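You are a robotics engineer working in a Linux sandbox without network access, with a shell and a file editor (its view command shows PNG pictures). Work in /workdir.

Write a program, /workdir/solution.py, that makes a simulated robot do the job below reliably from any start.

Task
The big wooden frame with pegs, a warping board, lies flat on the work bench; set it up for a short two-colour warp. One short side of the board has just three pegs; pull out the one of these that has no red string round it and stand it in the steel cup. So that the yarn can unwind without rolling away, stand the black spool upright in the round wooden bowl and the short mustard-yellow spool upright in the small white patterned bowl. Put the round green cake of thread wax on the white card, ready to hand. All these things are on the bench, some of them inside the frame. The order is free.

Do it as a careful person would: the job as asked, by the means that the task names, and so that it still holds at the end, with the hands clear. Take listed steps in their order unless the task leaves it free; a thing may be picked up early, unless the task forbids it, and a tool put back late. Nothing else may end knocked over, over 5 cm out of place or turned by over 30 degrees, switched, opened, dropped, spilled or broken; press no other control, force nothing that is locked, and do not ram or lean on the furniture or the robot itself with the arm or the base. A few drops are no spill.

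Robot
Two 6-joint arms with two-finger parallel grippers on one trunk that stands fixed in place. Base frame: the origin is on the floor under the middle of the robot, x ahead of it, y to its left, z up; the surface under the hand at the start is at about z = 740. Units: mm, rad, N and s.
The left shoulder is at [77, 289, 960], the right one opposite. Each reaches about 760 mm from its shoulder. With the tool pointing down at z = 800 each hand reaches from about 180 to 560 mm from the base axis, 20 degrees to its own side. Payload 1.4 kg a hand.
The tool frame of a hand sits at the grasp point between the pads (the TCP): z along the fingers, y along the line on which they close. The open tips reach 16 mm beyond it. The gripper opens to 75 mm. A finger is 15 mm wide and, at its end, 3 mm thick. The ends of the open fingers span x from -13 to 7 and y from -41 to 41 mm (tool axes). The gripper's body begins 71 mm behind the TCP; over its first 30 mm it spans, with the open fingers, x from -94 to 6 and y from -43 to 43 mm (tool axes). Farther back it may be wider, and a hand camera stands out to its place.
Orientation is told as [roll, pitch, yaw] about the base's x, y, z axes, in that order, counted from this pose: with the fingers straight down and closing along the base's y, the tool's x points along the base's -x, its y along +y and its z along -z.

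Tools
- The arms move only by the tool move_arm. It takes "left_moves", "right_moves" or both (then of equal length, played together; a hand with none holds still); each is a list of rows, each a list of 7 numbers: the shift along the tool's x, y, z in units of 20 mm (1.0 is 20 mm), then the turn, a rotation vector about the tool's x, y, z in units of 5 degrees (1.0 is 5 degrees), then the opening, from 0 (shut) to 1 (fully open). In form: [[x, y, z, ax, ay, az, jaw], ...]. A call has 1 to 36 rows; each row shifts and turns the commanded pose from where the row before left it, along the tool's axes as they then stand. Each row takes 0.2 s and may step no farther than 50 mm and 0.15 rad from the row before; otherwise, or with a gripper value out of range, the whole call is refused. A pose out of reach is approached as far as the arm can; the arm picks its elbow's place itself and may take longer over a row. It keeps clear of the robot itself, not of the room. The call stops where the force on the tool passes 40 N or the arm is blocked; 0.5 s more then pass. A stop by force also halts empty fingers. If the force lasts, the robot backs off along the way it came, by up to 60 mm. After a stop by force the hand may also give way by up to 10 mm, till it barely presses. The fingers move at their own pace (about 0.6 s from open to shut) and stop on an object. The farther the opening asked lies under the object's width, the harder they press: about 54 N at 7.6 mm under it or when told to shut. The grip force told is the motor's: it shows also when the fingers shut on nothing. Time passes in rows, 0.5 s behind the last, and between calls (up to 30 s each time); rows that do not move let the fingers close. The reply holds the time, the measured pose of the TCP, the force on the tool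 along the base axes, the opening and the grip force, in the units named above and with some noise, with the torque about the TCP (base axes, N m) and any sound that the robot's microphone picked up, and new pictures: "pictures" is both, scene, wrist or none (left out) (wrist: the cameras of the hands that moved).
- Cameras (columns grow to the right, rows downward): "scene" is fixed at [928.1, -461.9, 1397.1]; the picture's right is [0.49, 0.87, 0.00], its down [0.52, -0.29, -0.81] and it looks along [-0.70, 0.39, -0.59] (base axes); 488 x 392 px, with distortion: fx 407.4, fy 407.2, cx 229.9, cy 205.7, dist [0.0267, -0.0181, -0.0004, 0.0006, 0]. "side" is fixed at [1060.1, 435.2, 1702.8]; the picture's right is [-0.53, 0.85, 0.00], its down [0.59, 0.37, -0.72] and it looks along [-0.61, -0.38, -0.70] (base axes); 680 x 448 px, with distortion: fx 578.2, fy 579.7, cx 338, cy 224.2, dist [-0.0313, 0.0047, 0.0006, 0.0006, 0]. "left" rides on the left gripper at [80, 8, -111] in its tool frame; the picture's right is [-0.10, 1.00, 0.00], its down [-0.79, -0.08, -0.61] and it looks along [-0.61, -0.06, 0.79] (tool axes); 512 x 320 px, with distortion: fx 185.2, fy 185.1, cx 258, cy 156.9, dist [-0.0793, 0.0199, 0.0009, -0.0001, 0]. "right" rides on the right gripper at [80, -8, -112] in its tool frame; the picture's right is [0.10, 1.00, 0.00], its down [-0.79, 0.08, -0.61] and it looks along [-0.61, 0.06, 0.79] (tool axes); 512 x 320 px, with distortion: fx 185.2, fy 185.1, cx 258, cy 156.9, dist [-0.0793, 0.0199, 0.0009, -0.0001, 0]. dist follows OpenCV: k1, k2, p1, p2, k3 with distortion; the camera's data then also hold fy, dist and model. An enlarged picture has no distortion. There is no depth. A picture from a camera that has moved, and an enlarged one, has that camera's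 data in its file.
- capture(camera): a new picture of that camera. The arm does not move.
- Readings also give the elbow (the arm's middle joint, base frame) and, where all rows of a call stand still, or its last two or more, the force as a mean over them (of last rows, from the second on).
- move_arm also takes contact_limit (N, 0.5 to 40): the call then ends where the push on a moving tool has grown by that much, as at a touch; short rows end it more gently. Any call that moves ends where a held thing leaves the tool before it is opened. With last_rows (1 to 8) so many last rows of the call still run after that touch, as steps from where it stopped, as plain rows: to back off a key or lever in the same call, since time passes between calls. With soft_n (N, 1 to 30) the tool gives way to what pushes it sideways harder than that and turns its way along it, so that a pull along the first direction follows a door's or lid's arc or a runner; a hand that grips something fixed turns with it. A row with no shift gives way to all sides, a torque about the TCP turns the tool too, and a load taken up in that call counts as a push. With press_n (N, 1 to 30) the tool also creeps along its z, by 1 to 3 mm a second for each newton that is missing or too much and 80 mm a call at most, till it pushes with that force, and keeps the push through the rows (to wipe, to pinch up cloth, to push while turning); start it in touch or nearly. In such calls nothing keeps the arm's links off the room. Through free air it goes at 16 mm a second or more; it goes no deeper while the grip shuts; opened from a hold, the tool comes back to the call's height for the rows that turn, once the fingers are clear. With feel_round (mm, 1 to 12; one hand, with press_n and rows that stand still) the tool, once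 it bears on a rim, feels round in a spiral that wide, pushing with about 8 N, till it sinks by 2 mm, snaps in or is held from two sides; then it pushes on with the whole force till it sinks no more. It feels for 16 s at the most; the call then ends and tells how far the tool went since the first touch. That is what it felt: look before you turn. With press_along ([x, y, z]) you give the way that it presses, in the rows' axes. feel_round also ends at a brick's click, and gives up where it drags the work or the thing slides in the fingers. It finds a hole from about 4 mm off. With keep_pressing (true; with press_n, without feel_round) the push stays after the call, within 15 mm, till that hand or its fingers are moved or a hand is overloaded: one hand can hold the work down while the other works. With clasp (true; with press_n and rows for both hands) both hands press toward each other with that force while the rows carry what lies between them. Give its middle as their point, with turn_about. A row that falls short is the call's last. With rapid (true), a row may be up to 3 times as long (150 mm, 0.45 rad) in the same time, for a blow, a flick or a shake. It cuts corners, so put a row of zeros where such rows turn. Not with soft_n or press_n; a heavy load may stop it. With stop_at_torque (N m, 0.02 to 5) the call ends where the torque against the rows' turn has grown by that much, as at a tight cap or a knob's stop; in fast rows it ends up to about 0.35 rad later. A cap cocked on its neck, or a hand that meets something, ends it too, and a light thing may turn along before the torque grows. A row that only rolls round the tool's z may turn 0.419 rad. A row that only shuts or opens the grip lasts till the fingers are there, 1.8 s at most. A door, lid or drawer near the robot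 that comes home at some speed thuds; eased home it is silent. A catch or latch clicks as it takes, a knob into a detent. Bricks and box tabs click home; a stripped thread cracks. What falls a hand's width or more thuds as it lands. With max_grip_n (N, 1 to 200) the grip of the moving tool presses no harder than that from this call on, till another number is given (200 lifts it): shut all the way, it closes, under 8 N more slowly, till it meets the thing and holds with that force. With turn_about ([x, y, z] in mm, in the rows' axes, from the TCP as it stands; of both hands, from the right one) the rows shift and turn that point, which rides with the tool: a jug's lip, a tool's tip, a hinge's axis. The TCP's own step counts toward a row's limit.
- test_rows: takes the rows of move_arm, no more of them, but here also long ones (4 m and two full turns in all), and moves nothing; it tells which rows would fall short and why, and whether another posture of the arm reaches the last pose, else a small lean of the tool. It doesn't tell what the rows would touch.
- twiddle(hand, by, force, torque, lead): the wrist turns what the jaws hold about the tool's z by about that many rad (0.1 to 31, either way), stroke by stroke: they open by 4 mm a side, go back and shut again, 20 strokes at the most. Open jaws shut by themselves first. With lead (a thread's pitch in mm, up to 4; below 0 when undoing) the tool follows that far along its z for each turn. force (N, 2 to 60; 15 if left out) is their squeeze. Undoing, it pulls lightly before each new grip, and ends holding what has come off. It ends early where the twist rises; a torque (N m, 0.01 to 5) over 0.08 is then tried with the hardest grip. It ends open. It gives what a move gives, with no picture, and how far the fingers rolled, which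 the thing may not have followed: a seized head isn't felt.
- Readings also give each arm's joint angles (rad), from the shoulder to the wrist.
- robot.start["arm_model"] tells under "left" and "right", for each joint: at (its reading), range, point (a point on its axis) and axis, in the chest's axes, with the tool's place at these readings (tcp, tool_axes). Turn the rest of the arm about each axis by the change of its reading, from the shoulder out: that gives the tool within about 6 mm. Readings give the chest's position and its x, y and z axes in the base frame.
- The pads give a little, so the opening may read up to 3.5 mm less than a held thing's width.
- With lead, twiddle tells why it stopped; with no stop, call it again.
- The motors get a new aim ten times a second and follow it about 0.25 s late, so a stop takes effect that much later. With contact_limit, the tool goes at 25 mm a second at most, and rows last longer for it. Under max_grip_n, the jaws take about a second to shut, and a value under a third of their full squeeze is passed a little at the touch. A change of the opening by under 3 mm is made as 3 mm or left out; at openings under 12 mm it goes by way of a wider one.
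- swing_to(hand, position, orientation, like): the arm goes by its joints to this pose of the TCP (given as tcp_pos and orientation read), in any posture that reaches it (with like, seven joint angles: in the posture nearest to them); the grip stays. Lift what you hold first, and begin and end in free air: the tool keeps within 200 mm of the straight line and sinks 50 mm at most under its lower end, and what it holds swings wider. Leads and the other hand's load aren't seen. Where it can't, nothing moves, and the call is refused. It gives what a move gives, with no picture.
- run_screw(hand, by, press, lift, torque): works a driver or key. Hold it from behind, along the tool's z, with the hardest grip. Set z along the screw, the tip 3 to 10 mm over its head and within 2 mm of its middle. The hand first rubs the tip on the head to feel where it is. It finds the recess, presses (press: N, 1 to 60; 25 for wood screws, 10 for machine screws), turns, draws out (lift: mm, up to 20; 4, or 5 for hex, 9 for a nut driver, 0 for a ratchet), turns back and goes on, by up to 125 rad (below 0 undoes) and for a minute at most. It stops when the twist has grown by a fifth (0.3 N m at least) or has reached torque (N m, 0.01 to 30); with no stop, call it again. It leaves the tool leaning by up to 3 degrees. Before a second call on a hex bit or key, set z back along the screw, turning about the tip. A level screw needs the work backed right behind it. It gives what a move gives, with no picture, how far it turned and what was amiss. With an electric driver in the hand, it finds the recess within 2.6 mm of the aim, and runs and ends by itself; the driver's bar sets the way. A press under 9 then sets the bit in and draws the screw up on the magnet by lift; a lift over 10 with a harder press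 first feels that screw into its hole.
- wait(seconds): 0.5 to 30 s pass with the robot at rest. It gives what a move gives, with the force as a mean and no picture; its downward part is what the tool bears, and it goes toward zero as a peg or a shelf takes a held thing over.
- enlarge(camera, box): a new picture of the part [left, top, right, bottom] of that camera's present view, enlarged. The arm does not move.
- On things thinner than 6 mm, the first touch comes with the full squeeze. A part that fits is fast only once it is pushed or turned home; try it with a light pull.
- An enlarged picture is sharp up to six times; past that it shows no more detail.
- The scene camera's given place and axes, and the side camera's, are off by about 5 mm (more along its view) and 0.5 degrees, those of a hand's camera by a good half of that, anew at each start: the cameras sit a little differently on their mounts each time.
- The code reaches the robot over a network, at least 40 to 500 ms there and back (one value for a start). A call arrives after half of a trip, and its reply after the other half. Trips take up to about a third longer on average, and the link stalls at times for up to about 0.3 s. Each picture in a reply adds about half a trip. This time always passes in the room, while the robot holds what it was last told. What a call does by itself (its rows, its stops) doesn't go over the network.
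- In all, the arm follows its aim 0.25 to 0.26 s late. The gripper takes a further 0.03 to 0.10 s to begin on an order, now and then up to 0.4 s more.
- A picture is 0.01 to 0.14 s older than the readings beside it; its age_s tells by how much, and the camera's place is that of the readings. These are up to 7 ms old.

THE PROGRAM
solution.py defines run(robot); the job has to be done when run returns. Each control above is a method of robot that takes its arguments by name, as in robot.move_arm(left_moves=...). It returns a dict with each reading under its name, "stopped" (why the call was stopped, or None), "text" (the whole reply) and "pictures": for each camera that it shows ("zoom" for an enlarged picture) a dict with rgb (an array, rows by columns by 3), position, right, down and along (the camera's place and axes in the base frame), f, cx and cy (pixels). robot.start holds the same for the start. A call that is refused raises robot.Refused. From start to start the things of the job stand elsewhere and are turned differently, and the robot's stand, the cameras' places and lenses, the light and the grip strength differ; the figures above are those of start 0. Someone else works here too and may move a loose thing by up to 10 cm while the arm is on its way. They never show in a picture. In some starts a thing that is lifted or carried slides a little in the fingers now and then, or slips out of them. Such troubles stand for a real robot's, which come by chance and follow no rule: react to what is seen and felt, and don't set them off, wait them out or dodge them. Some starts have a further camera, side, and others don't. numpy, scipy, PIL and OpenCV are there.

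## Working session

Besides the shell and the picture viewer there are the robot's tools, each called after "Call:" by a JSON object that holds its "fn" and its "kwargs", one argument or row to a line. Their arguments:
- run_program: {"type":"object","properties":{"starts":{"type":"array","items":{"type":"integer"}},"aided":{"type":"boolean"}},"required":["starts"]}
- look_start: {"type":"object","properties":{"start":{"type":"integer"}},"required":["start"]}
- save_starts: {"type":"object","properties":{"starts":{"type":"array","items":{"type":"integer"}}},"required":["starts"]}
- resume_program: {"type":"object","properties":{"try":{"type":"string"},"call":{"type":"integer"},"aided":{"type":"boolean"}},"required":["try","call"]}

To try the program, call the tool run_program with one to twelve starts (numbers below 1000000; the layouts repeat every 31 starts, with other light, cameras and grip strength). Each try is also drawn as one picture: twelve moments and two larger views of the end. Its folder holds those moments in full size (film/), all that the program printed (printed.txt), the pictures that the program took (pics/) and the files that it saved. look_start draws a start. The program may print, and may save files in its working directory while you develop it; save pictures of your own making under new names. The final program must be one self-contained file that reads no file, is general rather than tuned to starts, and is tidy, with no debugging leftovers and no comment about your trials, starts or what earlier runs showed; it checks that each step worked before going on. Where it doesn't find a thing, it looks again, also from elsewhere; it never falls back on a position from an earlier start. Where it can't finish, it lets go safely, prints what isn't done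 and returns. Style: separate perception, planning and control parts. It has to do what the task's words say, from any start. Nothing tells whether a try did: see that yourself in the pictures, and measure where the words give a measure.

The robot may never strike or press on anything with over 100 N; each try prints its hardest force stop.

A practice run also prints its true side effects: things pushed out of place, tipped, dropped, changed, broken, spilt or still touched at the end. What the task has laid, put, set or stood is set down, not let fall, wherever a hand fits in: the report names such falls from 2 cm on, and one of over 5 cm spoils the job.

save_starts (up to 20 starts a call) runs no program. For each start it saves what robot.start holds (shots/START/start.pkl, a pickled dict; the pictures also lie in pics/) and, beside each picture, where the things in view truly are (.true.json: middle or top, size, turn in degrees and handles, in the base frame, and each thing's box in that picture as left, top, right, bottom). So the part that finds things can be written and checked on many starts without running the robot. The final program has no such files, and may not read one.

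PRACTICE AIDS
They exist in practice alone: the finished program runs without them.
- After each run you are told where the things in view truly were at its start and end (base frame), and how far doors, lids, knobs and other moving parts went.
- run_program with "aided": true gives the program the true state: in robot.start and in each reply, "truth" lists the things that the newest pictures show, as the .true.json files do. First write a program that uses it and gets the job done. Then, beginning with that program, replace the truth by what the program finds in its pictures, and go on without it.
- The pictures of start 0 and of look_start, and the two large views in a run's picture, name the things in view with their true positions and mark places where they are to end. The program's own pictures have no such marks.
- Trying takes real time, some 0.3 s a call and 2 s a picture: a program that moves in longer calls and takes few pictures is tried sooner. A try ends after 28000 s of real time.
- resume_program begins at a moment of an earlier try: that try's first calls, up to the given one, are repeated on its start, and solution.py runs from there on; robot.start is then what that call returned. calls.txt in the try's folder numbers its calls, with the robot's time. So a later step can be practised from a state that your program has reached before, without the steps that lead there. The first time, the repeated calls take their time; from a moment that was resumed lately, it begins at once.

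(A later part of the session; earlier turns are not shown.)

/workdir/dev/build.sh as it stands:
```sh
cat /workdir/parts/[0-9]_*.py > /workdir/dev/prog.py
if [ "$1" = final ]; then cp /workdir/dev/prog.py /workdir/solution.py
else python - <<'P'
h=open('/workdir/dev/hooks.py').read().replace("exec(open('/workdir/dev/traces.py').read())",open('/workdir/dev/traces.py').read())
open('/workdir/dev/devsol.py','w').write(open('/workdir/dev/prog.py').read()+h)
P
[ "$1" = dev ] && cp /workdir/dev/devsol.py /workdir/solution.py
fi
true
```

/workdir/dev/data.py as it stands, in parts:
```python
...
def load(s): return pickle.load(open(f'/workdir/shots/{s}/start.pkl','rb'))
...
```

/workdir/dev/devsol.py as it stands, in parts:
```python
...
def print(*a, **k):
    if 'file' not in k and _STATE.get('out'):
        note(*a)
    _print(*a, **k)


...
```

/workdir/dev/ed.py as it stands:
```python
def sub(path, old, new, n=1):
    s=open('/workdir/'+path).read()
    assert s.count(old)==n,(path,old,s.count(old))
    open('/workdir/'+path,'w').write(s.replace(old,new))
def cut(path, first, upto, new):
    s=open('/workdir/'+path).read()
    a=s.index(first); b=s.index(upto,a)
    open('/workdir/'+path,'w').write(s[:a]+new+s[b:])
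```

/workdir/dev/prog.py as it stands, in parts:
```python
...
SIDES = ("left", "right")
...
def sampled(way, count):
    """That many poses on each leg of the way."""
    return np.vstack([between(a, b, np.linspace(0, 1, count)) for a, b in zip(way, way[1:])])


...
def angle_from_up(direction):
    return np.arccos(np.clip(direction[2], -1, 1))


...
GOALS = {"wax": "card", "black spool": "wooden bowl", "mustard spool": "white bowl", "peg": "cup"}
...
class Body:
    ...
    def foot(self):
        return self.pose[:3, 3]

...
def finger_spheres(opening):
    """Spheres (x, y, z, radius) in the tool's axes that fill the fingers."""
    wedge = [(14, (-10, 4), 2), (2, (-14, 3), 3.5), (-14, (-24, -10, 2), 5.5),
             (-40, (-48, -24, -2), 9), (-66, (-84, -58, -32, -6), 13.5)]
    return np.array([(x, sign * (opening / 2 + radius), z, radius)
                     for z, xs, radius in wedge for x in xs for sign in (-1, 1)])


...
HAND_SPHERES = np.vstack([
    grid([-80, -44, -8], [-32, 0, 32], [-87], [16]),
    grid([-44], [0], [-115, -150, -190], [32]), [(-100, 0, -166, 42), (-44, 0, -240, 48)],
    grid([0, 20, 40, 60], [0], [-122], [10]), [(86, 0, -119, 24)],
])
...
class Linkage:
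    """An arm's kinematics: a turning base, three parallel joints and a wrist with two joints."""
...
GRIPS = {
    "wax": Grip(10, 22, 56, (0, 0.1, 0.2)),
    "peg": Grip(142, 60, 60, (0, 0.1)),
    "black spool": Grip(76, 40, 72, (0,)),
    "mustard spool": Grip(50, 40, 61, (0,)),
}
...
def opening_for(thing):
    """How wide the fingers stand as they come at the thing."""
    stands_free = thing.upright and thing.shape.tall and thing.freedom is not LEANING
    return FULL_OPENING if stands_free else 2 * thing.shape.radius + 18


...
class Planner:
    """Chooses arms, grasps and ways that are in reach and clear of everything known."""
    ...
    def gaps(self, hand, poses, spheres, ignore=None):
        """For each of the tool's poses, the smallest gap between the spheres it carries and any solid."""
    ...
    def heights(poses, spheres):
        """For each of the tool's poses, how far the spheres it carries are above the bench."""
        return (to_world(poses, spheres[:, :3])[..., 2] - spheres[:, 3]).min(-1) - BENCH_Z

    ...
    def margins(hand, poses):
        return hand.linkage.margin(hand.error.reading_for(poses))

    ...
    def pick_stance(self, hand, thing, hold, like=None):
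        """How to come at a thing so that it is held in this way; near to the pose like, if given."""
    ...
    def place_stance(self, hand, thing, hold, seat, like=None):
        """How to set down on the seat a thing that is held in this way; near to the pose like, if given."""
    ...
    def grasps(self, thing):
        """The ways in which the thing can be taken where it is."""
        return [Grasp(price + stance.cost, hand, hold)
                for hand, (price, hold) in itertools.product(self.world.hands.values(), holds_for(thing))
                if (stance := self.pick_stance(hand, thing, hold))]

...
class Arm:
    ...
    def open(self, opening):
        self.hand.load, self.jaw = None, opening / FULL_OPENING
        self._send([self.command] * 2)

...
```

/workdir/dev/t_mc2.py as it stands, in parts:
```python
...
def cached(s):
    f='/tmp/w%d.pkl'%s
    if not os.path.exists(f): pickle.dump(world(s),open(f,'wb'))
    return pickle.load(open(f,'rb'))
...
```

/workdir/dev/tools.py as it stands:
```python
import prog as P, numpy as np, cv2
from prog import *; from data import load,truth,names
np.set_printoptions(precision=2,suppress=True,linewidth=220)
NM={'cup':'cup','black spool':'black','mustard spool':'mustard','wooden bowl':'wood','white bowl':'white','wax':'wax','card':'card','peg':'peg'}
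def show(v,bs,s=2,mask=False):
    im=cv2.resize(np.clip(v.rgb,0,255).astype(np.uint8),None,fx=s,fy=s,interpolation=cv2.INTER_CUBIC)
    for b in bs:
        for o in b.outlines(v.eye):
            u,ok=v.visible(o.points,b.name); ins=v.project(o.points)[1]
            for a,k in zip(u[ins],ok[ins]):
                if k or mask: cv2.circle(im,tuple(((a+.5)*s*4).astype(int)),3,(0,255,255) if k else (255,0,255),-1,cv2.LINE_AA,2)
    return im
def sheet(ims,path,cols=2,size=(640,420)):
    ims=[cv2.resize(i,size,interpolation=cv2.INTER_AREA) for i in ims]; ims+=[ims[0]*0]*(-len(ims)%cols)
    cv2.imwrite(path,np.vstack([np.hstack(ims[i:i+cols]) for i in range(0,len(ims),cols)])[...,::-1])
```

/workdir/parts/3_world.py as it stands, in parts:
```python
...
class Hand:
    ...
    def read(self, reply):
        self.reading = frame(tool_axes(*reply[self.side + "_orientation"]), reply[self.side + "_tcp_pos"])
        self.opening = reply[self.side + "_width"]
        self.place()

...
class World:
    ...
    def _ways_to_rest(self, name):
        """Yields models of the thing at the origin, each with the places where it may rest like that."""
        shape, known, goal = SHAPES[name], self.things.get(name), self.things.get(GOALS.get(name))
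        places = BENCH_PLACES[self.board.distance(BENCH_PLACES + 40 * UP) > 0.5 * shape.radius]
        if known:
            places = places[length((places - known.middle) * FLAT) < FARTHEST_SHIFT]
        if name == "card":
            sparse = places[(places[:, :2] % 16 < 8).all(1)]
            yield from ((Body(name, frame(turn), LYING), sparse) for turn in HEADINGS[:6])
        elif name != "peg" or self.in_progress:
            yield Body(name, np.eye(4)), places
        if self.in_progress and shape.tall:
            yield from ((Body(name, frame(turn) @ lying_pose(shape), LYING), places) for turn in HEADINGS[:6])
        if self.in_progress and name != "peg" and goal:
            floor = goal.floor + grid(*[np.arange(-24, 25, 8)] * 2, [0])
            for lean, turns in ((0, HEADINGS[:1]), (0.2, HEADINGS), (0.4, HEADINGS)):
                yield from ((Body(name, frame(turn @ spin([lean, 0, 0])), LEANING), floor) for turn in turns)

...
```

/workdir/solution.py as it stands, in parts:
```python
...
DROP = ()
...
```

Call:
{"fn": "run_program", "kwargs": {
  "starts": [4,8,13,22],
  "aided": true
}}

```text
start 4: the program ran to its end; ended at 454 s after 331 calls; force stops 0; side effects: none; picture: runs/030_start4/film.png
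truly, at the start (base frame, mm): idle peg middle [430.0, -144.0, 863.0], turned -90.0 degrees; steel cup top [410.0, 100.0, 744.0], turned -90.0 degrees; yarn spool middle [420.0, 260.0, 797.0], turned -90.0 degrees; wooden bowl top [550.0, 190.0, 747.0], turned -90.0 degrees; yarn spool middle [319.0, -303.0, 779.0], turned -91.0 degrees; patterned bowl top [428.0, -340.0, 744.0], turned 86.0 degrees; wax cake middle [470.0, 0.0, 748.0], turned -90.0 degrees; warp card middle [560.0, 70.0, 740.0], turned -86.0 degrees; steel cup middle [410.0, 100.0, 798.0], turned -90.0 degrees; patterned bowl middle [428.0, -340.0, 768.0], turned 86.0 degrees; wooden bowl middle [550.0, 190.0, 770.0], turned -90.0 degrees; zero key middle [612.0, -501.0, 775.0], slid to -0.0 (shut 0.0, open 4.0); end counter middle [600.0, -520.0, 757.0], turned -90.0 degrees; count key middle [612.0, -535.0, 775.0], slid to -0.0 (shut 0.0, open 4.0); old warp slip middle [565.0, -75.0, 740.0], its own corners [[533.0, -9.0, 740.0], [522.0, -135.0, 740.0], [597.0, -142.0, 740.0], [608.0, -15.0, 740.0]], 100% lying open; warping board middle [565.0, 295.0, 776.0], turned -90.0 degrees
truly, at the end (base frame, mm): idle peg middle [411.0, 99.0, 832.0], turned -90.0 degrees; steel cup top [410.0, 100.0, 744.0], turned -90.0 degrees; yarn spool middle [553.0, 190.0, 803.0], turned -97.0 degrees; wooden bowl top [550.0, 190.0, 747.0], turned -90.0 degrees; yarn spool middle [427.0, -339.0, 782.0], turned -164.0 degrees; patterned bowl top [428.0, -340.0, 744.0], turned 86.0 degrees; wax cake middle [563.0, 71.0, 749.0], turned -113.0 degrees; warp card middle [560.0, 71.0, 740.0], turned -86.0 degrees; patterned bowl middle [428.0, -340.0, 768.0], turned 86.0 degrees; start ring middle [528.0, 437.0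, 743.0], turned -90.0 degrees; idle peg middle [362.0, 743.0, 840.0], turned -90.0 degrees; warping board middle [564.0, 295.0, 776.0], turned -90.0 degrees; steel cup middle [410.0, 100.0, 798.0], turned -90.0 degrees; idle peg middle [431.0, 743.0, 841.0], turned -90.0 degrees; wooden bowl middle [550.0, 190.0, 770.0], turned -90.0 degrees; zero key middle [612.0, -501.0, 775.0], slid to -0.0 (shut 0.0, open 4.0)
truly, parts that move: zero key slides from 0 (shut) to 4 (open) mm: -0 at the start, -0 to -0 on the way, -0 at the end; count key slides from 0 (shut) to 4 (open) mm: -0 at the start, -0 to -0 on the way, -0 at the end; tool drawer slides from 0 (shut) to 300 (open) mm: 0 at the start, 0 to 0 on the way, 0 at the end; shuttle drawer slides from 0 (shut) to 300 (open) mm: 0 at the start, 0 to 0 on the way, 0 at the end
Setback: DROPPED wax.
Setback: DROPPED black spool.
Setback: the mustard spool is not where it was.
Setback: DROPPED mustard spool.
Setback: DROPPED peg.
undone [] cpu 76 calls 331 wax [3. 0.] t0 bla [3. 0.] t0 mus [-1.  1.] t0 peg [ 1. -1.] t0

start 8: the program ran to its end; ended at 406 s after 318 calls; force stops 0; side effects: none; picture: runs/030_start8/film.png
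truly, at the start (base frame, mm): idle peg middle [430.0, -144.0, 863.0], turned -90.0 degrees; steel cup top [410.0, 100.0, 744.0], turned -90.0 degrees; yarn spool middle [420.0, 260.0, 797.0], turned -90.0 degrees; wooden bowl top [550.0, 190.0, 747.0], turned -90.0 degrees; yarn spool middle [301.0, -346.0, 779.0], turned -85.0 degrees; patterned bowl top [455.0, -356.0, 744.0], turned -167.0 degrees; wax cake middle [470.0, 0.0, 748.0], turned -90.0 degrees; warp card middle [560.0, 70.0, 740.0], turned -86.0 degrees; steel cup middle [410.0, 100.0, 798.0], turned -90.0 degrees; patterned bowl middle [455.0, -356.0, 768.0], turned -167.0 degrees; end peg middle [637.0, -145.0, 866.0], turned -90.0 degrees; old warp slip middle [565.0, -75.0, 740.0], its own corners [[533.0, -9.0, 740.0], [522.0, -135.0, 740.0], [597.0, -142.0, 740.0], [608.0, -15.0, 740.0]], 100% lying open; pencil middle [600.0, -165.0, 744.0], turned -2.0 degrees; tool drawer middle [436.0, -218.0, 626.0], slid to 0.0 (shut 0.0, open 300.0); wooden bowl middle [550.0, 190.0, 770.0], turned -90.0 degrees; turning peg middle [706.0, -145.0, 872.0], turned -90.0 degrees
truly, at the end (base frame, mm): idle peg middle [411.0, 98.0, 832.0], turned -67.0 degrees; steel cup top [410.0, 100.0, 744.0], turned -90.0 degrees; yarn spool middle [552.0, 188.0, 803.0], turned -98.0 degrees; wooden bowl top [550.0, 190.0, 747.0], turned -90.0 degrees; yarn spool middle [456.0, -357.0, 782.0], turned -22.0 degrees; patterned bowl top [455.0, -356.0, 744.0], turned -167.0 degrees; wax cake middle [565.0, 69.0, 749.0], turned -118.0 degrees; warp card middle [561.0, 68.0, 740.0], turned -86.0 degrees; patterned bowl middle [455.0, -356.0, 768.0], turned -167.0 degrees; start ring middle [528.0, 437.0, 743.0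], turned -90.0 degrees; steel cup middle [410.0, 100.0, 798.0], turned -90.0 degrees; warping board middle [564.0, 295.0, 776.0], turned -90.0 degrees; idle peg middle [362.0, 743.0, 840.0], turned -90.0 degrees; zero key middle [612.0, -501.0, 775.0], slid to -0.0 (shut 0.0, open 4.0); end counter middle [600.0, -520.0, 757.0], turned -90.0 degrees; idle peg middle [431.0, 743.0, 841.0], turned -90.0 degrees
truly, parts that move: tool drawer slides from 0 (shut) to 300 (open) mm: 0 at the start, 0 to 0 on the way, 0 at the end; zero key slides from 0 (shut) to 4 (open) mm: -0 at the start, -0 to -0 on the way, -0 at the end; count key slides from 0 (shut) to 4 (open) mm: -0 at the start, -0 to -0 on the way, -0 at the end; yarn scale tare button slides from 0 (shut) to 2 (open) mm: -0 at the start, -0 to -0 on the way, -0 at the end; shuttle drawer slides from 0 (shut) to 300 (open) mm: 0 at the start, 0 to 0 on the way, 0 at the end
Setback: DROPPED wax.
Setback: DROPPED black spool.
Setback: DROPPED mustard spool.
Setback: DROPPED peg.
undone [] cpu 73 calls 318 wax [4. 1.] t0 bla [ 2. -2.] t0 mus [ 1. -1.] t0 peg [ 1. -2.] t0

start 13: the program ran to its end; ended at 545 s after 347 calls; force stops 0; side effects: none; picture: runs/030_start13/film.png
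truly, at the start (base frame, mm): idle peg middle [480.0, -144.0, 863.0], turned -90.0 degrees; steel cup top [460.0, 100.0, 744.0], turned -90.0 degrees; yarn spool middle [470.0, 260.0, 797.0], turned -90.0 degrees; wooden bowl top [600.0, 190.0, 747.0], turned -90.0 degrees; yarn spool middle [460.0, -238.0, 779.0], turned -32.0 degrees; patterned bowl top [514.0, -341.0, 744.0], turned 95.0 degrees; wax cake middle [520.0, 0.0, 748.0], turned -90.0 degrees; warp card middle [610.0, 70.0, 740.0], turned -86.0 degrees; steel cup middle [460.0, 100.0, 798.0], turned -90.0 degrees; patterned bowl middle [514.0, -341.0, 768.0], turned 95.0 degrees; wooden bowl middle [600.0, 190.0, 770.0], turned -90.0 degrees; warping board middle [615.0, 295.0, 776.0], turned -90.0 degrees; old warp slip middle [615.0, -75.0, 740.0], its own corners [[583.0, -9.0, 740.0], [572.0, -135.0, 740.0], [647.0, -142.0, 740.0], [658.0, -15.0, 740.0]], 100% lying open
truly, at the end (base frame, mm): idle peg middle [461.0, 100.0, 832.0], turned -67.0 degrees; steel cup top [460.0, 100.0, 744.0], turned -90.0 degrees; yarn spool middle [602.0, 189.0, 803.0], turned -96.0 degrees; wooden bowl top [600.0, 190.0, 747.0], turned -90.0 degrees; yarn spool middle [512.0, -340.0, 782.0], turned -16.0 degrees; patterned bowl top [513.0, -341.0, 744.0], turned 96.0 degrees; wax cake middle [615.0, 70.0, 749.0], turned -33.0 degrees; warp card middle [612.0, 69.0, 740.0], turned -86.0 degrees; patterned bowl middle [513.0, -341.0, 768.0], turned 96.0 degrees; start ring middle [578.0, 437.0, 743.0], turned -90.0 degrees; idle peg middle [412.0, 743.0, 840.0], turned -90.0 degrees; steel cup middle [460.0, 100.0, 798.0], turned -90.0 degrees; warping board middle [614.0, 295.0, 776.0], turned -90.0 degrees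; shuttle drawer middle [487.0, 457.0, 626.0], slid to 0.0 (shut 0.0, open 300.0); idle peg middle [481.0, 743.0, 841.0], turned -90.0 degrees
truly, parts that move: tool drawer slides from 0 (shut) to 300 (open) mm: 0 at the start, 0 to 0 on the way, 0 at the end; shuttle drawer slides from 0 (shut) to 300 (open) mm: 0 at the start, 0 to 0 on the way, 0 at the end; zero key slides from 0 (shut) to 4 (open) mm: -0 at the start, -0 to -0 on the way, -0 at the end; count key slides from 0 (shut) to 4 (open) mm: -0 at the start, -0 to -0 on the way, -0 at the end
Setback: the wax has no room.
Setback: DROPPED wax.
Setback: the wax cannot be taken.
Setback: DROPPED black spool.
Setback: DROPPED mustard spool.
Setback: DROPPED peg.
undone [] cpu 78 calls 347 wax [3. 1.] t0 bla [ 2. -1.] t0 mus [-1.  1.] t0 peg [1. 0.] t0

start 22: the program ran to its end; ended at 381 s after 309 calls; force stops 0; side effects: none; picture: runs/030_start22/film.png
truly, at the start (base frame, mm): idle peg middle [480.0, -144.0, 863.0], turned -90.0 degrees; steel cup top [460.0, 100.0, 744.0], turned -90.0 degrees; yarn spool middle [470.0, 260.0, 797.0], turned -90.0 degrees; wooden bowl top [600.0, 190.0, 747.0], turned -90.0 degrees; yarn spool middle [357.0, -355.0, 779.0], turned -41.0 degrees; patterned bowl top [471.0, -267.0, 744.0], turned 94.0 degrees; wax cake middle [520.0, 0.0, 748.0], turned -90.0 degrees; warp card middle [610.0, 70.0, 740.0], turned -86.0 degrees; steel cup middle [460.0, 100.0, 798.0], turned -90.0 degrees; patterned bowl middle [471.0, -267.0, 768.0], turned 94.0 degrees; wooden bowl middle [600.0, 190.0, 770.0], turned -90.0 degrees
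truly, at the end (base frame, mm): idle peg middle [463.0, 98.0, 832.0], turned -59.0 degrees; steel cup top [460.0, 100.0, 744.0], turned -90.0 degrees; yarn spool middle [601.0, 189.0, 803.0], turned -97.0 degrees; wooden bowl top [600.0, 190.0, 747.0], turned -90.0 degrees; yarn spool middle [470.0, -267.0, 782.0], turned 30.0 degrees; patterned bowl top [470.0, -267.0, 744.0], turned 94.0 degrees; wax cake middle [609.0, 75.0, 749.0], turned -111.0 degrees; warp card middle [607.0, 74.0, 740.0], turned -86.0 degrees; patterned bowl middle [470.0, -267.0, 768.0], turned 94.0 degrees; idle peg middle [412.0, 743.0, 840.0], turned -90.0 degrees; start ring middle [578.0, 437.0, 743.0], turned -90.0 degrees; steel cup middle [460.0, 100.0, 798.0], turned -90.0 degrees; shuttle drawer middle [487.0, 457.0, 626.0], slid to 0.0 (shut 0.0, open 300.0); warping board middle [614.0, 295.0, 776.0], turned -90.0 degrees; idle peg middle [481.0, 743.0, 841.0], turned -90.0 degrees
truly, parts that move: tool drawer slides from 0 (shut) to 300 (open) mm: 0 at the start, 0 to 0 on the way, 0 at the end; shuttle drawer slides from 0 (shut) to 300 (open) mm: 0 at the start, 0 to 0 on the way, 0 at the end; zero key slides from 0 (shut) to 4 (open) mm: -0 at the start, -0 to -0 on the way, -0 at the end; count key slides from 0 (shut) to 4 (open) mm: -0 at the start, -0 to -0 on the way, -0 at the end
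Setback: DROPPED wax.
Setback: DROPPED black spool.
Setback: DROPPED mustard spool.
Setback: DROPPED peg.
undone [] cpu 71 calls 309 wax [2. 1.] t0 bla [ 1. -1.] t0 mus [0. 0.] t0 peg [ 3. -2.] t0
```

```bash
cd /workdir/runs; awk '/transfer \(.black/{exit} 1' 030_start13/trace.txt | cut -c1-170 | grep -v "look .* | $" | head -50
```

```text
[0 0s] look scene,side  cpu 3.3  sight bla,car,cup,mus,wax,whi,woo | white [-6.1  0.3  0. ] tilt 0/0 cup [-6.9 -1.6 -0.5] tilt 0/0 black [-5.7 -2.6 -0.5] tilt 0/0 musta [
[0 0s] look scene,right,left,side  cpu 1.9  sight bla,car,cup,mus,wax,whi,woo | white [-6.1  0.3  0. ] tilt 0/0 cup [-6.6 -1.5 -0.5] tilt 0/0 black [-5.5 -2.5 -0.5] tilt 
[0 0s] pegs True [1.3 9.  1.5 0.9 9.5 8.7 2.1]
[6 0s] redness [[0.05, 0.07], [1.28, 1.2], [1.28, 1.21]]
[6 0s] ==== transfer ('wax',)
[8 24s] travel right [ 250. -410.  985.] h0 t0 off [ 3.2 -1.7  0.3]
[9 27s] travel left [483.  11. 885.] h-22 t19 off [-1.3  1.8  5.1]
[11 31s] settle [498.6   7.2 800.6] h-30 t20 off [ 2.  -1.4  0.1] [ 0.3 -0.7 -0.4] lag [0.9 0.3 5.2]
[12 31s] Setback: the wax has no room.
[18 36s] ==== transfer ('wax',)
[20 46s] travel left [250. 400. 985.] h0 t0 off [2.8 0.6 0.1]
[21 51s] travel right [479.2 -35.5 885. ] h45 t30 off [-3.6 -1.6  2.8]
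[24 57s] settle [495.  -19.5 796.8] h45 t29 off [-0.2  0.1 -2.8] [-0.   0.1  0.4] lag [ 1.9 -0.3  5. ]
[31 66s] lowered   off [-0.5  0.1 -0.3] [-0. -0.  0.] lag [2.1 2.5 8. ]
[33 69s] closed 35.9
[35 74s] travel right [557.4  36.2 870. ] h37 t41 off [-2.1 -3.9 -8.9]
[38 74s] load support 0.71 hold [ 5.2  1.  20.2] tilt 10.4 open 34.8 wax [-0.3 -0.   0.2] tilt 10/11
[40 81s] settle [597.6  62.6 797.6] h37 t41 off [1.  1.4 1.3] [ 0.2 -0.  -0.3] lag [1.1 1.2 7.5]
[43 81s] load support 0.62 hold [ 4.9  1.3 19.7] tilt 11.9 open 34.8 wax [-0.5  0.2 -0.4] tilt 11/12
[46 87s] LOST wax [591.9  58.1 794.1] h37 t39
[48 90s] Setback: DROPPED wax.
[54 94s] look left,right,scene,side  cpu 1.8  sight bla,car,cup,mus,peg,wax,whi,woo | wax [-0.6  0.2  0.2] tilt 9/0
[54 94s] ==== transfer ('wax',)
[54 94s] Setback: the wax cannot be taken.
[60 101s] look left,right,scene,side  cpu 0.9  sight bla,car,cup,mus,peg,wax,whi,woo | wax [-0.6  0.3  0.2] tilt 8/0
[60 101s] ==== transfer ('wax',)
[62 112s] travel right [ 250. -410.  985.] h0 t0 off [ 1.3  1.6 -0.7]
[63 116s] travel left [559.   98.9 885. ] h-37 t32 off [-2.5  3.9  3. ]
[64 116s] look left  cpu 0.2  sight car,peg,wax,woo | wax [-0.2  0.4  0.2] tilt 5/0
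[66 122s] settle [578.2  87.1 795.2] h-44 t34 off [ 0.3 -0.7 -3.4] [ 0.  -0.  -0.2] lag [1.9 0.8 5.3]
[67 122s] look left  cpu 0.2  sight car,wax | wax [-0.2  0.1  0. ] tilt 4/0
[73 130s] lowered touch  off [ 3.2 -0.8  3.7] [-0.4 -0.8 -0.1] lag [ 3.4 -0.4  7.9]
[75 134s] closed 33.8
[77 142s] travel left [553.   47.4 870. ] h22 t45 off [-0.   1.4  2.4]
[80 142s] load support 0.84 hold [13.9 -1.5 17.3] tilt 6.9 open 33.7 wax [-0.1 -0.1  0.5] tilt 6/9
[81 147s] settle [602.9  68.6 799.2] h22 t44 off [-1.8 -1.1  1.2] [ 0.2 -0.2  0.1] lag [-1.8  0.3  3.6]
[84 147s] load support 0.82 hold [14.7 -1.8 16. ] tilt 5.1 open 33.7 wax [-0.5 -0.   0.9] tilt 5/8
[92 159s] lowered touch [607.9  67.7 743.2] off [ 1.9 -0.5 31.1] [-0.  -0.3  0. ] lag [3.5 0.1 8.7]
```

```bash
cd /workdir/dev; export OMP_NUM_THREADS=1; cat > t_d5.py <<'E'
from t_mc2 import *
def parts(PL,hand,st,thing,op):
    c=np.array(st[1:]); poses=sampled(c,4)
    return 'c%.1f m%.2f body %.0f fing %.0f'%(st.cost,PL.margins(hand,c).min(),np.minimum(PL.gaps(hand,poses,HAND_SPHERES),PL.heights(poses,HAND_SPHERES)).min(),PL.gaps(hand,poses,finger_spheres(op),thing).min())
for s in eval(sys.argv[1]):
    W=cached(s); PL=Planner(W)
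    for n in eval(sys.argv[2]):
        th,goal=W.things[n],W.things[GOALS[n]]; R=[]
        for g in PL.grasps(th):
            p=PL.place_stance(g.hand,th,g.hold,goal.seat)
            if p: R.append((g.cost+p.cost,g,p))
        R.sort(key=lambda r:r[0]); seen=set()
        for c,g,p in R:
            if g.hand.side in seen: continue
            seen.add(g.hand.side); k=PL.pick_stance(g.hand,th,g.hold)
            print(s,th.foot[:2].round(-1),n[:3],g.hand.side[0],'%.1f'%c,'t%d'%np.degrees(angle_from_up(-k.final[:3,2])),'| pick',parts(PL,g.hand,k,th,opening_for(th)),'| place',parts(PL,g.hand,p,th,GRIPS[n].release))
E
python t_d5.py "[0,1,9,12,13,15,22,29]" "['wax']"
```

```text
0 [420. -10.] wax l 0.3 t15 | pick c0.1 m0.68 body 27 fing 26 | place c0.1 m0.60 body 27 fing 22
0 [420. -10.] wax r 0.9 t20 | pick c0.0 m0.73 body 26 fing 25 | place c0.8 m0.39 body 42 fing 24
1 [470. -10.] wax l 0.7 t20 | pick c0.2 m0.64 body 18 fing 20 | place c0.5 m0.48 body 21 fing 13
1 [470. -10.] wax r 1.4 t24 | pick c0.4 m0.83 body 15 fing 25 | place c1.0 m0.28 body 30 fing 27
9 [480. -60.] wax l 0.8 t20 | pick c0.3 m0.41 body 17 fing 19 | place c0.5 m0.34 body 20 fing 13
9 [480. -60.] wax r 0.9 t20 | pick c0.1 m0.70 body 26 fing 24 | place c0.8 m0.35 body 41 fing 22
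12 [470.  60.] wax l 0.4 t20 | pick c0.2 m0.82 body 17 fing 19 | place c0.1 m0.51 body 25 fing 18
13 [510.  -0.] wax l 2.9 t20 | pick c0.8 m0.19 body 17 fing 19 | place c2.1 m0.19 body 16 fing 8
13 [510.  -0.] wax r 5.3 t29 | pick c3.0 m0.74 body 3 fing 24 | place c2.2 m0.07 body 20 fing 28
15 [520. -50.] wax r 3.9 t29 | pick c3.0 m0.86 body 3 fing 24 | place c0.8 m0.36 body 22 fing 25
15 [520. -50.] wax l 4.2 t24 | pick c2.4 m0.31 body 6 fing 10 | place c1.7 m0.15 body 16 fing 9
22 [520.  -0.] wax l 2.0 t20 | pick c0.4 m0.29 body 17 fing 19 | place c1.6 m0.28 body 17 fing 8
29 [460.  -0.] wax l 0.5 t20 | pick c0.2 m0.36 body 21 fing 18 | place c0.2 m0.28 body 26 fing 17
29 [460.  -0.] wax r 1.5 t24 | pick c0.6 m0.88 body 14 fing 24 | place c0.8 m0.37 body 31 fing 26
```

```bash
cd /workdir/dev; export OMP_NUM_THREADS=1; python - <<'E'
from tools import *
d=load(13); m=d['arm_model']['left']
print(np.round(m['range'],2).tolist(), np.round(m['at'],2))
L=Linkage(d,'left'); print(L.links, L.limits.round(2).tolist())
import pickle,glob
lo=[]
for f in glob.glob('../runs/0[123]*/log.pkl'):
    log=pickle.load(open(f,'rb'))
    a=[(r[s+'_joint angles'][3],i,s) for i,(n,k,r) in enumerate(log) if 'left_joint angles' in r for s in SIDES]
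    oor=[i for i,(n,k,r) in enumerate(log) if 'out of reach' in r.get('text','')]
    lo.append((min(a),f.split('/')[2],oor))
for x in sorted(lo)[:8]: print(x)
print([x for x in lo if x[2]])
E
grep -rn "ELBOW\|0\.55" *.py | grep -v "^prog\|^devsol\|^final" | head
```

```text
[[-2.58, 3.02], [-1.54, 2.06], [0.0, 0.0], [0.03, 3.05], [-1.54, 1.54], [0.03, 3.11], [-2.06, 2.06]] [0.51 0.21 0.   1.6  1.34 1.57 0.51]
[ 19.97 263.97 252.23  73.98] [[-3.02, 2.58], [-1.54, 2.06], [0.31, 2.48], [-1.3, 1.78], [-1.54, 1.54], [-2.06, 2.06]]
((0.499, 37, 'left'), '030_start8', [])
((0.565, 42, 'right'), '024_start15', [])
((0.567, 56, 'right'), '030_start13', [])
((0.574, 35, 'left'), '030_start4', [])
((0.59, 35, 'left'), '030_start22', [])
((0.632, 159, 'left'), '024_start9', [])
((0.663, 18, 'left'), '021_start24', [])
((0.668, 18, 'left'), '023_start15', [])
[((0.754, 27, 'left'), '018_start20', [161, 236, 313])]
```

```bash
cd /workdir; python - <<'E'
import sys; sys.path.insert(0,'dev')
from ed import *
sub('parts/3_world.py','''        if self.in_progress and name != "peg" and goal:''','''        if self.in_progress and name.endswith("spool") and goal:''',1)
E
awk 'length>120' parts/*.py; sh dev/build.sh final; cp solution.py dev/final_v2.py; grep -c "DROP\|truth\|open(" solution.py; grep -n "open(" solution.py; python -c "import ast;ast.parse(open('solution.py').read())"
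```

```text
4
1496:    def open(self, opening):
1596:            arm.open(FULL_OPENING)
1717:        arm.open(opening_for(thing))
1770:        arm.open(GRIPS[thing.name].release)
```

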